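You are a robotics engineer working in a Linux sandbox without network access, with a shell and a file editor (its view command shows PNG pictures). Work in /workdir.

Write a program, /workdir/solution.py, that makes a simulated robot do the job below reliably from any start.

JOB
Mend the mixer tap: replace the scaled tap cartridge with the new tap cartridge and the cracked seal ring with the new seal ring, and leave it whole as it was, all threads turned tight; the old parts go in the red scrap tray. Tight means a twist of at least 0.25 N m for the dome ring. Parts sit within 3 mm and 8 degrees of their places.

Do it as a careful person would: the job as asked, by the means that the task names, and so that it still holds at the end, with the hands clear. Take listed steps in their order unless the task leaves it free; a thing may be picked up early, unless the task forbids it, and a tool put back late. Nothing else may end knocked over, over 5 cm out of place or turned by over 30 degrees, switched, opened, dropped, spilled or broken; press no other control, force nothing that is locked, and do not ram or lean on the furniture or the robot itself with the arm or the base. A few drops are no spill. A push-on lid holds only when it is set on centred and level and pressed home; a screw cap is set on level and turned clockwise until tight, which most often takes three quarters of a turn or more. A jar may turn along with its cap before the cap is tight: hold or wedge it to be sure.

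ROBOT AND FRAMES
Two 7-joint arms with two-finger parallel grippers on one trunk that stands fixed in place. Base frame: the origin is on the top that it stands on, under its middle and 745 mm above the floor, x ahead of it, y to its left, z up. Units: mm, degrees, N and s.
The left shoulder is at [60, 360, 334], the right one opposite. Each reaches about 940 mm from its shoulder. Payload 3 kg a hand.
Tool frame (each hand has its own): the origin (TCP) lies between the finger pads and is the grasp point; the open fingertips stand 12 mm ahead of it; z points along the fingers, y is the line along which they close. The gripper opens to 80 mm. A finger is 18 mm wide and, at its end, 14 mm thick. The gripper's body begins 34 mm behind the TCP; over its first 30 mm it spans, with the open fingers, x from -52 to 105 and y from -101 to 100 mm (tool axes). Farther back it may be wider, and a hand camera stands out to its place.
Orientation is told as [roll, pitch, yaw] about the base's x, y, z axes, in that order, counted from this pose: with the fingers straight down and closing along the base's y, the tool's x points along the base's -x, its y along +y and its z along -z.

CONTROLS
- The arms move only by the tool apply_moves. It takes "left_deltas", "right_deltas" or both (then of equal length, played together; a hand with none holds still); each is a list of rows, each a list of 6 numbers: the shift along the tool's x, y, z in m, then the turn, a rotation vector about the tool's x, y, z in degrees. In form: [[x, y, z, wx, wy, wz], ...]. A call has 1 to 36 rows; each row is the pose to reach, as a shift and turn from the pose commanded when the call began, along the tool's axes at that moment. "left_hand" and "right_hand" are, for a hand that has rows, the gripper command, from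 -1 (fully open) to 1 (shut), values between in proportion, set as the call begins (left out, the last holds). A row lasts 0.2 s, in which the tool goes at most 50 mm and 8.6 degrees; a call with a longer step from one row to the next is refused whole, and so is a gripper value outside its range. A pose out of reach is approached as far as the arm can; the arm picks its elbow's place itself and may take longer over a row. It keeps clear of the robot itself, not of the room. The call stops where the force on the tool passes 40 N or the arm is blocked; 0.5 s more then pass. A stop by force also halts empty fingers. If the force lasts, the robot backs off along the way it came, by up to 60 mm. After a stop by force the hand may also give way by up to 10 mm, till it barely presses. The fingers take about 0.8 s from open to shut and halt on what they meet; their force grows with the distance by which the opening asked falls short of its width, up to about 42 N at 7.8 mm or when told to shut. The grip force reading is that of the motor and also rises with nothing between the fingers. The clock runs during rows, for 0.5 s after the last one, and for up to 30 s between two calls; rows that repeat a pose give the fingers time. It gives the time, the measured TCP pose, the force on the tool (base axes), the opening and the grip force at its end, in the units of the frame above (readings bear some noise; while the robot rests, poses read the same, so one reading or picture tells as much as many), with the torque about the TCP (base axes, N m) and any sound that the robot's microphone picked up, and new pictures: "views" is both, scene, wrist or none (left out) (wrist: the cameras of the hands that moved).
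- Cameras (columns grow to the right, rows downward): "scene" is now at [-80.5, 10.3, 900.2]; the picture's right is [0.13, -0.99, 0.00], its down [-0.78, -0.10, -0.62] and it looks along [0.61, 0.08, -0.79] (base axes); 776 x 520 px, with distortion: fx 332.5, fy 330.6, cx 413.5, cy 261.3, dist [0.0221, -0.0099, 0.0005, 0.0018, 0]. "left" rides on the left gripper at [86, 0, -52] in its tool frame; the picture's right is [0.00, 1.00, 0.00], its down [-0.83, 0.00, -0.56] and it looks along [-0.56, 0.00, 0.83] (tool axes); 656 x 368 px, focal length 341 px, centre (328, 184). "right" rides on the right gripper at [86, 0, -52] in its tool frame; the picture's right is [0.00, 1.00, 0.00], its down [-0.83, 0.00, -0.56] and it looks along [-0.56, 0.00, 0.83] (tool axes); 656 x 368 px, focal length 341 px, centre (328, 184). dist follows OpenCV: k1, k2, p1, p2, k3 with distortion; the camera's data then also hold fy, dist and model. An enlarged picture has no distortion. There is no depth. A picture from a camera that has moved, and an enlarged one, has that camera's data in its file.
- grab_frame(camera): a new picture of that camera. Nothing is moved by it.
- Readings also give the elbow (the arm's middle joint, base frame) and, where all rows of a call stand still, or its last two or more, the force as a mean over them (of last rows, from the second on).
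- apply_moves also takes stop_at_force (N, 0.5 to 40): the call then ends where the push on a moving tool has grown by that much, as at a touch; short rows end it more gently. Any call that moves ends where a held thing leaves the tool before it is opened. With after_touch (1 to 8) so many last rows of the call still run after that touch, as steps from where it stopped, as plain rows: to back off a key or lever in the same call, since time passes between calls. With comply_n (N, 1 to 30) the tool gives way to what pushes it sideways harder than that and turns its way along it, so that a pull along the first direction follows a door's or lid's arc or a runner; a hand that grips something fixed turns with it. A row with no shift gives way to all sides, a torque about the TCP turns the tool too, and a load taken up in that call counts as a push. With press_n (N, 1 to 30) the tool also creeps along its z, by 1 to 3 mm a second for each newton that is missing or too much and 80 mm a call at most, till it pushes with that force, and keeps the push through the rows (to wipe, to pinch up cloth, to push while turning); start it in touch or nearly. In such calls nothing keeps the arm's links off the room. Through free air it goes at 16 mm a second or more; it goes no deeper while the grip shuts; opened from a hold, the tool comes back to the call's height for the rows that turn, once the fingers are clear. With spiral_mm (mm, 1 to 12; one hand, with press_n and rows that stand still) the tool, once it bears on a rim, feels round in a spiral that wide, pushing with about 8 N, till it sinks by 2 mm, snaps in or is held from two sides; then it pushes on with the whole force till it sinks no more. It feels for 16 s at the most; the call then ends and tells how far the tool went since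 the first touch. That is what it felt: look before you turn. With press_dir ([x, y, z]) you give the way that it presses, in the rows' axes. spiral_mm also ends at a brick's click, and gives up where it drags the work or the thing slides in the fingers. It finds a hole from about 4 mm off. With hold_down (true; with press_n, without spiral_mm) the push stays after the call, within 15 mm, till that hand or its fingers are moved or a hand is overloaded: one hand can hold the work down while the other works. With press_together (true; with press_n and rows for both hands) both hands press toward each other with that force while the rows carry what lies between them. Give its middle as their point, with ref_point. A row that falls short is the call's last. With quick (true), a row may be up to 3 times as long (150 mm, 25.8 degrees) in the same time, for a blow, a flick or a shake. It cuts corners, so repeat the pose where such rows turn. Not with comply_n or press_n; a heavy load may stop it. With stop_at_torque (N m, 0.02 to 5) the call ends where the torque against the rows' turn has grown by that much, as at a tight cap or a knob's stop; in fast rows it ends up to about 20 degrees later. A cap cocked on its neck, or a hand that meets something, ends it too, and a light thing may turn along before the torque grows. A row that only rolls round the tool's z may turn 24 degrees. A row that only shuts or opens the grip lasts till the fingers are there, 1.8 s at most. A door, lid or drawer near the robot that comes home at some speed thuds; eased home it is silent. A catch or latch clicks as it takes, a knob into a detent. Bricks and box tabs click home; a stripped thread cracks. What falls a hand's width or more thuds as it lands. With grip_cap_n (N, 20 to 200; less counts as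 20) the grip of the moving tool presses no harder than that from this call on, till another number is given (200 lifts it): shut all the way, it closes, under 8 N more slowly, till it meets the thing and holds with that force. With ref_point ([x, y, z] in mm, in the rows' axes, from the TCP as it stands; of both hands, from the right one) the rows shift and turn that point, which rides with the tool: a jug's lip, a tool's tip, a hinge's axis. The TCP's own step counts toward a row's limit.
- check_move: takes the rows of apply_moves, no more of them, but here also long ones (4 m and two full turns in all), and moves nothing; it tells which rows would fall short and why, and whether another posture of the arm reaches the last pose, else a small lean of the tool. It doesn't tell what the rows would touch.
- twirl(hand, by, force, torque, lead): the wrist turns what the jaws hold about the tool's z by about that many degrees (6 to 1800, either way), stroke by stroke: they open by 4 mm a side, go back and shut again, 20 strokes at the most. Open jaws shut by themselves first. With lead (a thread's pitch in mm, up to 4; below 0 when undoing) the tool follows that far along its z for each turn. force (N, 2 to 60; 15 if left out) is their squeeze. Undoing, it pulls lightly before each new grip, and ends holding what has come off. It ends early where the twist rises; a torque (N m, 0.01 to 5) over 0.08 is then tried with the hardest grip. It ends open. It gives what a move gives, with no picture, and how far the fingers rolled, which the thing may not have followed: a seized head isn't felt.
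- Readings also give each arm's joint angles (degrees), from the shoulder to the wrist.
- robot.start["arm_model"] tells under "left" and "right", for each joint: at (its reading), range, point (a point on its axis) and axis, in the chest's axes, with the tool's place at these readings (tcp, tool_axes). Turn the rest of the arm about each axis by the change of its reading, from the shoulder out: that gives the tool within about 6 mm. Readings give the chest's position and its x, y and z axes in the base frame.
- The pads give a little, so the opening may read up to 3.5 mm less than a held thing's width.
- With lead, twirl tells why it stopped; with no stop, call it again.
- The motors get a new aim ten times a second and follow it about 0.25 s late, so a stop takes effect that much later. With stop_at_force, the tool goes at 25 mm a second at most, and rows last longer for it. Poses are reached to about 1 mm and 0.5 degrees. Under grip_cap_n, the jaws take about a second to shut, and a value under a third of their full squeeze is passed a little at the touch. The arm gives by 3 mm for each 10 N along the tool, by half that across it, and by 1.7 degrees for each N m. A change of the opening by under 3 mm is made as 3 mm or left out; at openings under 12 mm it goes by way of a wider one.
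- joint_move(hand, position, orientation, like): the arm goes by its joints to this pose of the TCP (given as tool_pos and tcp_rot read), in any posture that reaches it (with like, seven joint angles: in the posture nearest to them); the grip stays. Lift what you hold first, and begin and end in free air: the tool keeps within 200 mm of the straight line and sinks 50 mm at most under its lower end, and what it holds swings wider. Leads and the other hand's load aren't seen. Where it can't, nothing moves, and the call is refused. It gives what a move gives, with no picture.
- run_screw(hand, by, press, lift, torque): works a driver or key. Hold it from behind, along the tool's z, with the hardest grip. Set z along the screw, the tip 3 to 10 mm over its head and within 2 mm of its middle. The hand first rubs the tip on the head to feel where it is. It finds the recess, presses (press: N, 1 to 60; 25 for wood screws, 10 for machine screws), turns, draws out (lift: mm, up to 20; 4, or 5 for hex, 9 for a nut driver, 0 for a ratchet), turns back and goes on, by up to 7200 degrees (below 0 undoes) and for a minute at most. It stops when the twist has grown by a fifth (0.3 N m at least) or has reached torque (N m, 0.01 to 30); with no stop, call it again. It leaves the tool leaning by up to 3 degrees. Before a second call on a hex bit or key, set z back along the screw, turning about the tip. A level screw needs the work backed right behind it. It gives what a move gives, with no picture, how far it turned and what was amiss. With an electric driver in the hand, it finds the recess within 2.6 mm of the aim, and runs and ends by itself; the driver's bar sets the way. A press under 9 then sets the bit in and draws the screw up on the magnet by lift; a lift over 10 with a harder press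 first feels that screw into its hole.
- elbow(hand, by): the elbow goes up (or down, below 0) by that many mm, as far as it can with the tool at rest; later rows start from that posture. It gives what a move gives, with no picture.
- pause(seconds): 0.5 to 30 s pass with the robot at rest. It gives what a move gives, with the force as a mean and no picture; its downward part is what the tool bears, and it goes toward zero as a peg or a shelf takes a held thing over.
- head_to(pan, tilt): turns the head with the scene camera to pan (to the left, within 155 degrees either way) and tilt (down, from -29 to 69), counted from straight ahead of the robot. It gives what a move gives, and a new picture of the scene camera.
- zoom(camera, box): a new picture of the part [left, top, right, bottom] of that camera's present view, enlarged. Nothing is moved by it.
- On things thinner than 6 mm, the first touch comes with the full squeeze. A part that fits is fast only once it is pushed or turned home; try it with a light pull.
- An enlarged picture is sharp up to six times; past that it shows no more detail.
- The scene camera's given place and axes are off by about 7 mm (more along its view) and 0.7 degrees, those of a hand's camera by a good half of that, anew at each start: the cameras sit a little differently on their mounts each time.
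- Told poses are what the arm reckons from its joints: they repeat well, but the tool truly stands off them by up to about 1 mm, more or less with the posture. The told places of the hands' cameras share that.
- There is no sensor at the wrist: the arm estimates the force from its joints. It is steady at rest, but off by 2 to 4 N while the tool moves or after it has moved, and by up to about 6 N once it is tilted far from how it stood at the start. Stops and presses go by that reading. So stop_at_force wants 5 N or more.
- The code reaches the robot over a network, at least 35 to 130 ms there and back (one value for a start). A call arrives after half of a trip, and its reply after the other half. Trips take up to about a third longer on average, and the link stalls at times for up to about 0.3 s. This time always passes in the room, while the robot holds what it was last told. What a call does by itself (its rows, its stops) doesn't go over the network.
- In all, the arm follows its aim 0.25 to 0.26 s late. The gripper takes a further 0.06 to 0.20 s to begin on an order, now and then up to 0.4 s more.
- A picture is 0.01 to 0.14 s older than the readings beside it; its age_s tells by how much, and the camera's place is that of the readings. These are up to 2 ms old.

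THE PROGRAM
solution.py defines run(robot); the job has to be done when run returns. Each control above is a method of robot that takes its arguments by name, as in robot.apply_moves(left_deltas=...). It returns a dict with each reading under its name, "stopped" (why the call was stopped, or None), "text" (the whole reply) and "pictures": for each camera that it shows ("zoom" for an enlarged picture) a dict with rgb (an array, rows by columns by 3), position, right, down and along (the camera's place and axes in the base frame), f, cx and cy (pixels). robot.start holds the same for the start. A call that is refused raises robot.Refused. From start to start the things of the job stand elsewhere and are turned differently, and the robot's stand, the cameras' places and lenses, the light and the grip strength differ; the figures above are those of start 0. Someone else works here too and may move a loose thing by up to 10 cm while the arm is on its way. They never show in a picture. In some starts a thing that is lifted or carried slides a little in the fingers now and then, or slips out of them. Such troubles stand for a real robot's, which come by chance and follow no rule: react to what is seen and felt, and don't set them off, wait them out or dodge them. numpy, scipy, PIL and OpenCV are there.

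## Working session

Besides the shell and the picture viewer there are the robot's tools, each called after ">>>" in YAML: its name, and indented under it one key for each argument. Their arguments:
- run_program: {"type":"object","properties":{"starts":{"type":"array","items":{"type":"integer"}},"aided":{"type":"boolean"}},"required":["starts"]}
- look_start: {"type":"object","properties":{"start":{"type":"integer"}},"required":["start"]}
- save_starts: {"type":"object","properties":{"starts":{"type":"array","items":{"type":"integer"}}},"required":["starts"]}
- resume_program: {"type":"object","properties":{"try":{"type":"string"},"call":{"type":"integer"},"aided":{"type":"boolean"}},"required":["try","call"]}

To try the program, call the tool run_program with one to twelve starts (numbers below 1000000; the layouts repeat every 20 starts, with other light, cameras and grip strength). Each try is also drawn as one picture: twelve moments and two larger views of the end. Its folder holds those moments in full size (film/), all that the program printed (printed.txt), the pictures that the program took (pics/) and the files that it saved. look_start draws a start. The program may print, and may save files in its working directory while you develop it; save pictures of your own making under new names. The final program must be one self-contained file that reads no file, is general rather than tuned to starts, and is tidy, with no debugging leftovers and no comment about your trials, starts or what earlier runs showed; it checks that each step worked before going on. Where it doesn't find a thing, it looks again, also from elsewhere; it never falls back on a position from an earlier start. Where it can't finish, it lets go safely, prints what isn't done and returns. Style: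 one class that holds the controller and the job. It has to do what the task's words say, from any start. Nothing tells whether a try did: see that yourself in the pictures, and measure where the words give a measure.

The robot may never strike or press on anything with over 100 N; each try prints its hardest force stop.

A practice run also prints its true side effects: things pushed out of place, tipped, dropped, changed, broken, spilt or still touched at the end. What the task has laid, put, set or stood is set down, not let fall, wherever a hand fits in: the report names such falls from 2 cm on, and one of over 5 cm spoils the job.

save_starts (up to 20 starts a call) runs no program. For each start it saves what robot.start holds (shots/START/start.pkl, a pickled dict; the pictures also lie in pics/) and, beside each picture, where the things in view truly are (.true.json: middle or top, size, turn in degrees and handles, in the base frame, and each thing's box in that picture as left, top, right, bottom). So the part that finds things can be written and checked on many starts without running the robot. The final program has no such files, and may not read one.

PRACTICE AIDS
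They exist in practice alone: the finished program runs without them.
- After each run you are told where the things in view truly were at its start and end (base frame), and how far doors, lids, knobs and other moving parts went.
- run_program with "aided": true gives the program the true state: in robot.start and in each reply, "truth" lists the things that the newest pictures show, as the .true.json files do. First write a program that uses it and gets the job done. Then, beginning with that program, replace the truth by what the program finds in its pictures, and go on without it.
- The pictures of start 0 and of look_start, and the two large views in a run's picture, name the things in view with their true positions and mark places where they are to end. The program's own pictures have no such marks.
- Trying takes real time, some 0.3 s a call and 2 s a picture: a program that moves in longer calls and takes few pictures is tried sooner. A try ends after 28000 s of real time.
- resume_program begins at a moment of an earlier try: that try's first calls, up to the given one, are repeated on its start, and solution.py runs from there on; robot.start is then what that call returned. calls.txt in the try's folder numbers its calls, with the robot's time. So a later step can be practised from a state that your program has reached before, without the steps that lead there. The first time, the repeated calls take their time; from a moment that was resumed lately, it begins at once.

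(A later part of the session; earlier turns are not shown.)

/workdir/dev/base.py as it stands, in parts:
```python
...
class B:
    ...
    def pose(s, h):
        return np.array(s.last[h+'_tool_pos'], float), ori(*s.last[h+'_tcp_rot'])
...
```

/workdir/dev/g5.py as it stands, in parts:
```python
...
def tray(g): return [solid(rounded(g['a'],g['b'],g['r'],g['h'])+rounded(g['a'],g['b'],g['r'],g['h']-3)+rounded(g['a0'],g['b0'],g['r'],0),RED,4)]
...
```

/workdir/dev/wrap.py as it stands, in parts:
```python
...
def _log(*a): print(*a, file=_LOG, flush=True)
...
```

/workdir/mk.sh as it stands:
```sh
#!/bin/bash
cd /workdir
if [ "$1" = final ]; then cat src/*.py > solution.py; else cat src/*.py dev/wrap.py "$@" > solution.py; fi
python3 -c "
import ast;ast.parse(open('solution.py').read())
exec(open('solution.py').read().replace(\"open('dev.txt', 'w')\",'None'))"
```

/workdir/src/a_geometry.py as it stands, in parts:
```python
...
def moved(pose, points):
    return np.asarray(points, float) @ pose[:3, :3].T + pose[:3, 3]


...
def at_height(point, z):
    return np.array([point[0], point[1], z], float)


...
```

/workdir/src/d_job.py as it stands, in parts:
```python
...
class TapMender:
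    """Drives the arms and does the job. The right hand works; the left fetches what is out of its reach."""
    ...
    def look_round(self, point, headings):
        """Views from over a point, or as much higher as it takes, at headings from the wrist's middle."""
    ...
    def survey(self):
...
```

```bash
cd /workdir; cat > dev/h1.py <<'E'

def _run(self):
    self.survey()
    self.look = lambda: None
    for rep in range(2):
        for along in (0, 140, -120):
            _log('# along', along)
            self.look_round(moved(self.tap.pose, (along, 0, 300)), (-135, -45, 45, 135))
            self.look_round(at_height(moved(self.tap.pose, (along, 0, 300)), 180), (-30, 60))
        self.look_round(at_height(self.tray.pose[:3, 3], 170), (-30, 60))
TapMender.run = _run
E
./mk.sh dev/h1.py; sed -n '/    2[0-4][0-9] t/p' runs/046_start22/dev.txt | cut -c1-120 | tail -30
```

```text
    200 t323.7 r n13 d[-0.1, 0.0, -0.2, -0.0, -0.0, -90.0]  -> [347.9, -64.9, 299.9] [-0.2, 0.0, -134.3] F [1.0, 0.5, -0
    202 t328.8 r n10 d[318.7, -42.4, 190.0, -0.1, 0.0, 71.7]  -> [540.3, 192.7, 109.1] [0.2, 0.0, 154.2] F [-0.7, 2.0, 1
    204 t332.1 r n13 d[-0.2, -0.0, 9.7, 0.1, -0.1, 90.1]  -> [540.2, 192.6, 100.3] [0.0, -0.1, 63.9] F [0.2, -0.6, 0.6] 
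    206 t334.9 r n7 d[-0.0, -0.0, -69.9, -0.0, -0.0, -0.0]  -> [540.3, 192.0, 169.7] [-0.1, -0.1, 64.1] F [0.8, 0.5, 0.7
    207 t336.3 r n4 d[65.0, -102.8, -0.1, -0.0, 0.1, 9.5]  -> [604.0, 88.7, 169.4] [-0.1, 0.1, 54.5] F [1.3, 1.4, 0.7] T
    209 t339.6 r n13 d[-0.1, 0.1, -0.2, 0.0, -0.1, -90.0]  -> [603.6, 88.8, 169.4] [0.2, 0.2, 144.7] F [1.4, 1.4, 0.3] T
    211 t342.4 r n11 d[-99.8, 155.6, -130.1, 0.1, -0.0, -81.0]  -> [431.6, 20.6, 301.1] [-0.1, 0.4, -134.4] F [1.7, 1.2,
    213 t345.7 r n13 d[0.1, 0.3, 0.4, -0.1, -0.1, 90.0]  -> [432.7, 20.1, 300.0] [0.3, -0.2, 135.3] F [0.4, 0.4, 0.7] T 
    215 t348.7 r n12 d[-0.1, 0.1, 0.0, 0.1, -0.0, 89.9]  -> [432.8, 20.1, 299.9] [0.1, -0.1, 45.2] F [0.2, -0.2, -0.1] T
    217 t351.8 r n12 d[0.1, 0.1, -0.0, 0.1, 0.0, 89.9]  -> [432.2, 20.4, 300.0] [-0.2, 0.1, -44.5] F [1.0, 0.5, 0.9] T -
    219 t358.2 r n17 d[-0.2, 0.2, 200.0, -0.0, -0.1, -105.0]  -> [432.6, 19.5, 100.0] [-0.1, 0.3, 60.6] F [0.9, -0.1, 0.
    221 t362.5 r n18 d[-0.2, 0.2, -0.0, 0.1, -0.1, -90.0]  -> [432.6, 20.4, 99.4] [0.1, 0.0, 150.8] F [0.0, 1.4, 0.3] T 
    223 t366.5 r n12 d[36.7, -134.9, -200.3, 0.0, 0.0, -74.9]  -> [529.9, 119.9, 300.4] [0.3, 0.0, -134.1] F [1.5, 0.1, 
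    225 t369.7 r n13 d[0.2, 0.2, 0.1, 0.1, -0.1, 90.1]  -> [530.7, 119.6, 300.5] [-0.2, -0.2, 135.4] F [1.9, 0.1, -0.4] 
    227 t372.8 r n12 d[-0.1, -0.1, 0.2, -0.0, 0.1, 89.9]  -> [530.2, 120.3, 299.8] [0.0, 0.0, 45.2] F [0.0, 1.9, -0.2] T
    229 t375.8 r n12 d[-0.0, -0.2, -0.1, 0.0, 0.0, 89.9]  -> [530.5, 119.7, 300.5] [0.1, 0.0, -44.7] F [0.1, 0.9, 0.7] T
    231 t380.0 r n7 d[1.2, -259.9, 0.0, 0.0, 0.0, -0.3]  -> [348.0, -65.0, 300.5] [0.1, -0.1, -44.0] F [1.9, 1.4, -1.3] 
    233 t383.0 r n12 d[0.2, -0.0, 0.2, 0.0, 0.1, -89.9]  -> [348.2, -65.3, 299.5] [-0.1, 0.1, 46.1] F [0.1, -0.6, -0.1] 
    235 t386.1 r n12 d[0.0, 0.4, -0.2, -0.0, -0.1, -89.9]  -> [347.9, -64.9, 300.0] [-0.1, 0.1, 136.2] F [0.9, 1.0, -0.4
    237 t389.1 r n12 d[-0.2, 0.0, -0.0, -0.0, -0.1, -89.9]  -> [347.7, -65.0, 300.0] [-0.1, 0.0, -134.0] F [1.5, -0.7, -
    239 t394.6 r n11 d[257.3, 74.7, 184.7, -0.0, 0.0, 81.4]  -> [580.6, 67.0, 115.3] [0.2, -0.3, 144.1] F [0.2, 0.6, 0.5
    241 t398.0 r n12 d[-0.3, -0.2, 0.0, 0.1, 0.0, 89.9]  -> [580.8, 67.8, 115.2] [0.0, -0.2, 54.3] F [0.7, -0.1, 0.6] T 
    243 t401.0 r n6 d[-0.1, -0.0, -54.8, -0.0, -0.0, -0.0]  -> [580.7, 67.6, 170.0] [0.0, -0.2, 54.3] F [0.1, 1.0, -0.6]
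    244 t401.8 r n1 d[-31.2, -6.4, 0.1, -0.0, 0.1, -0.2]  -> [581.6, 67.8, 169.9] [0.0, -0.2, 54.3] F [0.0, 0.9, -0.2] T
    245 t402.6 r n1 d[-0.0, -0.0, -0.0, -0.0, -0.0, -0.0]  -> [581.6, 67.7, 170.0] [0.0, -0.1, 54.3] F [-0.1, 1.0, -0.2]
    246 t403.3 r n1 d[-17.7, -3.2, 0.0, -0.0, 0.1, -0.2]  -> [581.6, 67.7, 170.0] [0.0, -0.1, 54.3] F [-0.1, 0.8, -0.2] 
    247 t404.1 r n1 d[0.0, 0.0, 0.0, -0.0, -0.0, -0.0]  -> [581.6, 67.7, 170.0] [0.0, -0.1, 54.3] F [-0.1, 0.9, -0.1] T 
    248 t404.8 r n1 d[-17.7, -3.2, 0.0, -0.0, 0.1, -0.2]  -> [581.6, 67.7, 170.0] [0.0, -0.1, 54.3] F [-0.1, 0.9, -0.3] 
    249 t405.6 r n1 d[0.0, 0.0, -0.0, -0.0, -0.0, -0.0]  -> [581.6, 67.7, 170.0] [0.0, -0.1, 54.3] F [-0.1, 0.8, -0.2] T
```

>>> run_program:
  starts: [22]
  aided: true

```text
start 22: the program ran to its end; ended at 156 s after 58 calls; force stops 0; side effects: none; picture: runs/049_start22/film.png
truly, at the start (base frame, mm): tap cartridge middle [508.0, 147.0, 46.0], turned 19.0 degrees; seal ring middle [541.0, 202.0, 23.0], turned 45.0 degrees; dome ring middle [431.0, 21.0, 98.0], turned 45.0 degrees; tap lever middle [454.0, -2.0, 131.0], turned 45.0 degrees; red scrap tray top [603.0, 90.0, 16.0], turned 45.0 degrees; scrap tray middle [603.0, 90.0, 25.0], turned 45.0 degrees; mixer tap leaflet middle [248.0, 187.0, 133.0], turned 43.0 degrees; tap body middle [450.0, 2.0, 54.0], turned 45.0 degrees; mixer tap board middle [442.0, 11.0, 11.0], turned 45.0 degrees
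truly, at the end (base frame, mm): tap cartridge middle [508.0, 147.0, 46.0], turned 19.0 degrees; seal ring middle [541.0, 202.0, 23.0], turned 45.0 degrees; dome ring middle [431.0, 21.0, 98.0], turned 45.0 degrees; tap lever middle [454.0, -2.0, 131.0], turned 45.0 degrees; red scrap tray top [603.0, 90.0, 16.0], turned 45.0 degrees; scrap tray middle [603.0, 90.0, 25.0], turned 45.0 degrees; tap body middle [450.0, 2.0, 54.0], turned 45.0 degrees; mixer tap board middle [442.0, 11.0, 11.0], turned 45.0 degrees; mixer tap leaflet middle [248.0, 187.0, 133.0], turned 43.0 degrees; blue pyjama top middle [350.0, 582.0, 39.0], its own corners (two of the hem, then the upper outer ends) [[538.0, 566.0, 2.0], [334.0, 769.0, 2.0], [316.0, 647.0, 47.0], [410.0, 546.0, 47.0]], the middle of its top edge [420.0, 654.0, 47.0], 43% lying open
```

```bash
cd /workdir; grep -v picture runs/049_start22/dev.txt | sed -E 's/ d\[.*-> / /; s/F \[.*J/J/' | cut -c1-130
```

```text
# survey (call 0 t0.0)
    1 t2.2 l n8 [560.0, 520.5, 400.0] [-0.1, 0.0, 0.0] J [-5, -6, -12, 116, -1, 71, -17] E 657   
    3 t6.9 r n6 [430.6, 26.2, 299.4] [0.0, -0.1, -44.0] J [27, 0, 19, 124, 0, 56, 90] E 650   
    5 t10.1 r n13 [431.7, 25.5, 299.7] [0.2, 0.2, 46.3] J [27, 0, 19, 124, 0, 57, 0] E 650   
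    7 t13.1 r n12 [432.0, 25.6, 300.4] [0.0, 0.0, 136.1] J [27, 0, 19, 124, 0, 56, -90] E 650   
    9 t16.1 r n12 [431.7, 25.7, 300.4] [0.0, 0.1, -133.9] J [27, 0, 19, 124, 0, 56, -180] E 650   
    11 t17.7 r n3 [432.6, 20.6, 200.3] [0.0, 0.0, -134.5] J [27, 8, 19, 130, -4, 42, -177] E 635   
    13 t20.9 r n12 [432.8, 20.4, 199.8] [0.1, -0.2, 135.4] J [32, 8, 13, 130, -2, 42, -88] E 635   
    15 t23.9 r n12 [432.5, 20.5, 199.9] [-0.2, -0.2, 45.5] J [38, 8, 8, 130, -2, 42, 1] E 636   
    17 t26.9 r n12 [431.4, 20.3, 199.7] [0.2, -0.1, -44.5] J [43, 8, 2, 130, -1, 42, 91] E 636   
  calibrate [0.9s] p [432.2, 20.6, 0.0] yaw 45.1 tilt 0.0 | err [1.2, -0.2, 0.0] true yaw 45.0 tilt 0 like 0.62 mount [4.8, 0.1, 5
  spot [4.2s] leaflet: p [250.2, 185.8, 0.2] yaw 43.4 tilt 0.0 | err [2.2, -1.2, 0.2] true yaw 43.0 tilt 0 like [0.56, 0.0, 0.71, 
  spot [1.2s] scrap tray: p [603.6, 89.2, 12.8] yaw 45.1 tilt 0.0 | err [0.6, -0.8, 0.3] true yaw 45.0 tilt 0 like [0.67, 0.69, 0.
  spot [4.3s] new cartridge: p [508.3, 148.0, 12.6] yaw 19.8 tilt 0.0 | err [0.8, -0.4, 0.6] true yaw 19.0 tilt 0 like [0.68, 0.79
  spot [0.6s] new seal ring: p [541.6, 201.3, 20.4] yaw -0.1 tilt 0.0 | err [0.6, -0.7, 0.4] true yaw 45.0 tilt 0 like [0.77, 0.71
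# along 0
    19 t38.9 r n3 [432.0, 20.5, 300.4] [0.2, -0.1, -44.3] J [43, -1, 3, 124, 0, 56, 90] E 651   
    20 t41.9 r n12 [432.7, 20.9, 300.1] [0.1, 0.2, 45.9] J [42, 0, 4, 124, 0, 57, 0] E 651   
    21 t44.9 r n12 [432.7, 20.8, 299.8] [0.1, -0.1, 135.9] J [41, 0, 5, 124, 0, 56, -90] E 651   
    22 t47.9 r n12 [432.5, 21.0, 300.1] [0.1, 0.0, -134.2] J [40, -1, 6, 124, 0, 56, -180] E 651   
    23 t50.7 r n11 [432.0, 20.4, 179.7] [0.1, -0.2, 150.6] J [41, 10, 4, 130, -1, 40, -104] E 631   
    24 t53.7 r n12 [432.3, 20.3, 180.1] [0.1, 0.1, 60.3] J [52, 10, -7, 130, 2, 40, -16] E 631   
# along 140
    25 t57.2 r n14 [530.8, 119.8, 300.8] [-0.1, 0.0, -44.6] J [59, 24, -16, 91, 7, 66, 86] E 590   
    26 t60.4 r n13 [530.9, 119.9, 300.0] [0.1, -0.2, 45.7] J [49, 23, -5, 92, 2, 65, -1] E 592   
    27 t63.5 r n12 [530.8, 119.1, 300.2] [-0.1, 0.1, 135.7] J [41, 23, 6, 92, -3, 65, -89] E 592   
    28 t66.4 r n12 [531.2, 119.5, 299.9] [0.1, 0.2, -134.5] J [29, 24, 20, 91, -9, 66, -175] E 590   
    29 t69.0 r n10 [530.9, 119.4, 180.6] [0.1, 0.0, 150.4] J [40, 31, 6, 98, -4, 52, -102] E 563   
    30 t72.0 r n12 [530.7, 119.7, 179.3] [0.2, 0.0, 60.3] J [53, 31, -9, 98, 6, 51, -18] E 562   
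# along -120
    31 t75.4 r n14 [347.3, -64.4, 299.4] [0.2, 0.0, -44.2] J [59, -22, -13, 146, -6, 55, 95] E 657   
    32 t78.6 r n13 [347.1, -64.2, 300.6] [-0.2, 0.0, 45.9] J [74, -24, -27, 146, -13, 56, 10] E 652   
    33 t81.5 r n12 [348.0, -64.2, 300.1] [-0.1, 0.1, 136.2] J [90, -29, -42, 145, -22, 59, -73] E 640   
    34 t84.5 r n12 [347.8, -64.1, 300.1] [0.2, -0.2, -134.4] J [107, -39, -57, 144, -36, 66, -151] E 607   
    35 t87.1 r n10 [347.4, -64.2, 180.2] [0.0, -0.3, 150.5] J [104, -14, -61, 153, -21, 37, -90] E 650   
    36 t90.1 r n12 [347.7, -64.0, 180.0] [0.2, 0.0, 60.7] J [88, -10, -44, 153, -12, 35, -6] E 656   
    37 t92.4 r n8 [603.0, 89.6, 169.3] [0.0, 0.3, 54.6] J [68, 44, -36, 87, 29, 59, -30] E 515   
    38 t95.3 r n12 [603.5, 89.9, 170.4] [-0.2, 0.2, 145.0] J [56, 39, -21, 88, 16, 55, -114] E 530   
# along 0
    39 t98.1 r n11 [431.3, 20.6, 299.9] [-0.1, -0.1, -134.0] J [58, -1, -12, 124, 0, 56, -180] E 651   
    40 t101.3 r n13 [431.7, 20.9, 299.8] [0.1, 0.0, 135.2] J [55, -1, -9, 124, 0, 56, -90] E 651   
    41 t104.3 r n12 [432.3, 20.8, 299.9] [0.0, -0.1, 45.4] J [52, -1, -6, 124, 0, 56, 0] E 651   
    42 t107.4 r n12 [432.3, 20.9, 300.4] [0.2, -0.1, -44.6] J [50, -1, -4, 124, 0, 56, 90] E 651   
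    43 t111.0 r n15 [432.4, 20.6, 179.8] [-0.1, 0.2, 60.8] J [44, 10, 2, 130, -1, 40, -15] E 630   
    44 t113.9 r n12 [432.0, 20.5, 180.1] [-0.1, 0.1, 150.8] J [39, 10, 7, 131, -2, 39, -104] E 631   
# along 140
    45 t116.5 r n10 [531.0, 119.7, 299.8] [-0.2, -0.2, -134.4] J [34, 24, 14, 91, -6, 66, -176] E 590   
    46 t119.7 r n13 [530.9, 119.5, 300.3] [-0.1, -0.2, 135.3] J [42, 23, 4, 91, -2, 65, -89] E 592   
    47 t122.7 r n12 [531.2, 120.2, 300.7] [0.2, 0.0, 45.5] J [53, 24, -9, 91, 4, 66, -2] E 591   
    48 t125.6 r n12 [530.5, 119.8, 300.1] [-0.1, 0.0, -44.5] J [64, 25, -22, 91, 10, 66, 84] E 589   
    49 t129.2 r n15 [531.6, 119.0, 179.8] [-0.2, 0.0, 60.6] J [50, 31, -5, 98, 3, 51, -17] E 563   
    50 t132.3 r n12 [531.3, 119.8, 180.0] [0.0, 0.3, 150.6] J [37, 31, 10, 98, -7, 52, -101] E 562   
# along -120
    51 t135.1 r n11 [347.4, -64.4, 299.9] [0.0, 0.3, -134.3] J [31, -22, 15, 146, 7, 55, -185] E 657   
    52 t138.1 r n12 [347.5, -64.5, 300.7] [0.2, 0.0, 135.5] J [18, -24, 27, 146, 13, 57, -100] E 653   
    53 t141.0 r n12 [347.7, -64.8, 299.8] [0.2, -0.1, 46.0] J [1, -29, 43, 145, 23, 59, -18] E 640   
    54 t144.2 r n13 [347.5, -64.2, 300.4] [-0.1, -0.1, -44.3] J [-16, -40, 57, 144, 36, 66, 61] E 605   
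    55 t147.8 r n15 [347.9, -64.0, 179.5] [0.0, 0.2, 60.8] J [-5, -12, 53, 153, 16, 36, -26] E 654   
    56 t151.0 r n13 [348.3, -64.3, 180.1] [0.0, 0.1, 151.1] J [7, -10, 40, 153, 11, 35, -113] E 656   
    57 t153.3 r n8 [603.2, 89.0, 170.1] [0.0, 0.1, 144.5] J [17, 41, 29, 88, -23, 57, -92] E 524   
    58 t156.4 r n12 [604.1, 89.3, 169.9] [0.2, -0.2, 54.6] J [29, 38, 14, 88, -10, 54, -10] E 533   
```

```bash
cd /workdir; python3 - <<'E'
import re,glob,numpy as np,collections
R=collections.defaultdict(list)
for f in glob.glob('runs/04[0-8]_start*/dev.txt'):
    for l in open(f):
        m=re.match(r'  spot \[.*?\] (.*?): p (\[.*?\]) yaw \S+ tilt (\S+) \| err (\[.*?\]) true yaw \S+ tilt (\S+) like (\[.*?\])',l)
        if m:
            e=np.linalg.norm(eval(m.group(4))); like=eval(m.group(6)); 
            R[m.group(1),len(like)<=3,e<4].append((round(float(np.mean([x for x in like if x>0] or [0])),2),round(e),f.split('/')[1],eval(m.group(2))))
for k in sorted(R):
    s=np.array([x[0] for x in R[k]]); print(k,len(s),np.percentile(s,[0,2,10,50,100]).round(2))
    if not k[2] and k[1]: print('     ',sorted(R[k],reverse=True)[:8])
    if k[2] and k[1]: print('     ',sorted(R[k])[:3])
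E
```

```text
('dome ring', False, np.False_) 1 [0.3 0.3 0.3 0.3 0.3]
('dome ring', True, np.False_) 2 [0.35 0.35 0.36 0.42 0.48]
      [(0.48, 152, '042_start1', [498.1, 17.7, 92.8]), (0.35, 61, '046_start24', [426.0, 24.9, 49.1])]
('dome ring', True, np.True_) 117 [0.35 0.48 0.55 0.64 0.77]
      [(0.35, 0, '043_start9', [259.1, -15.1, 11.7]), (0.42, 2, '046_start23', [366.5, -130.1, 10.9]), (0.47, 1, '046_start25', [372.4, -57.6, 34.9])]
('leaflet', False, np.False_) 8 [0.47 0.49 0.57 0.64 0.71]
('leaflet', False, np.True_) 25 [0.54 0.57 0.62 0.67 0.73]
('lever', True, np.True_) 102 [0.52 0.54 0.56 0.65 0.77]
      [(0.52, 1, '044_start16', [403.3, -92.3, 11.9]), (0.52, 1, '044_start17', [330.6, -92.3, 12.3]), (0.54, 0, '044_start9', [296.3, -57.6, 12.4])]
('new cartridge', False, np.False_) 1 [0.76 0.76 0.76 0.76 0.76]
('new cartridge', False, np.True_) 33 [0.48 0.56 0.67 0.75 0.82]
('new cartridge', True, np.True_) 154 [0.39 0.56 0.62 0.71 0.84]
      [(0.39, 3, '043_start12', [606.2, 320.5, 17.4]), (0.5, 1, '043_start12', [606.5, 320.5, 17.1]), (0.54, 1, '043_start8', [455.7, 134.9, 12.5])]
('new seal ring', False, np.True_) 34 [0.53 0.53 0.55 0.7  0.81]
('new seal ring', True, np.False_) 1 [0.34 0.34 0.34 0.34 0.34]
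      [(0.34, 10, '042_start3', [500.2, 20.0, 99.5])]
('new seal ring', True, np.True_) 119 [0.52 0.55 0.57 0.67 0.83]
      [(0.52, 1, '044_start17', [428.5, 20.3, 96.5]), (0.54, 1, '044_start13', [394.3, -15.6, 95.8]), (0.55, 1, '044_start17', [428.4, 20.3, 96.2])]
('old cartridge', False, np.False_) 2 [0.28 0.28 0.29 0.34 0.41]
('old cartridge', True, np.False_) 6 [0.28 0.29 0.31 0.34 0.42]
      [(0.42, 14, '046_start21', [503.1, 21.6, 77.8]), (0.42, 12, '046_start21', [502.5, 21.4, 76.0]), (0.34, 561, '046_start24', [959.8, 148.5, 15.9]), (0.34, 23, '042_start1', [501.3, 25.8, 62.8]), (0.34, 20, '042_start1', [505.2, 20.3, 64.6]), (0.28, 539, '046_start24', [934.8, 69.6, 17.1])]
('old cartridge', True, np.True_) 71 [0.38 0.44 0.51 0.57 0.76]
      [(0.38, 2, '046_start21', [502.5, 21.3, 62.8]), (0.43, 1, '046_start22', [576.9, 61.5, 16.3]), (0.46, 1, '046_start21', [502.8, 20.7, 63.4])]
('old seal ring', False, np.False_) 5 [0.27 0.27 0.29 0.38 0.43]
('old seal ring', False, np.True_) 1 [0.55 0.55 0.55 0.55 0.55]
('old seal ring', True, np.False_) 1 [0.55 0.55 0.55 0.55 0.55]
      [(0.55, 10, '046_start22', [576.2, 64.3, 53.0])]
('old seal ring', True, np.True_) 64 [0.49 0.53 0.54 0.68 0.78]
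      [(0.49, 2, '044_start17', [534.8, 95.9, 47.0]), (0.53, 1, '043_start11', [576.5, 62.1, 47.5]), (0.53, 1, '044_start16', [647.2, 60.5, 47.5])]
('scrap tray', False, np.True_) 34 [0.61 0.62 0.71 0.76 0.81]
('scrap tray', True, np.True_) 79 [0.72 0.73 0.77 0.84 0.88]
      [(0.72, 1, '046_start22', [603.9, 89.3, 12.0]), (0.73, 1, '043_start11', [603.6, 90.3, 12.0]), (0.73, 1, '046_start21', [673.5, 90.9, 12.1])]
```

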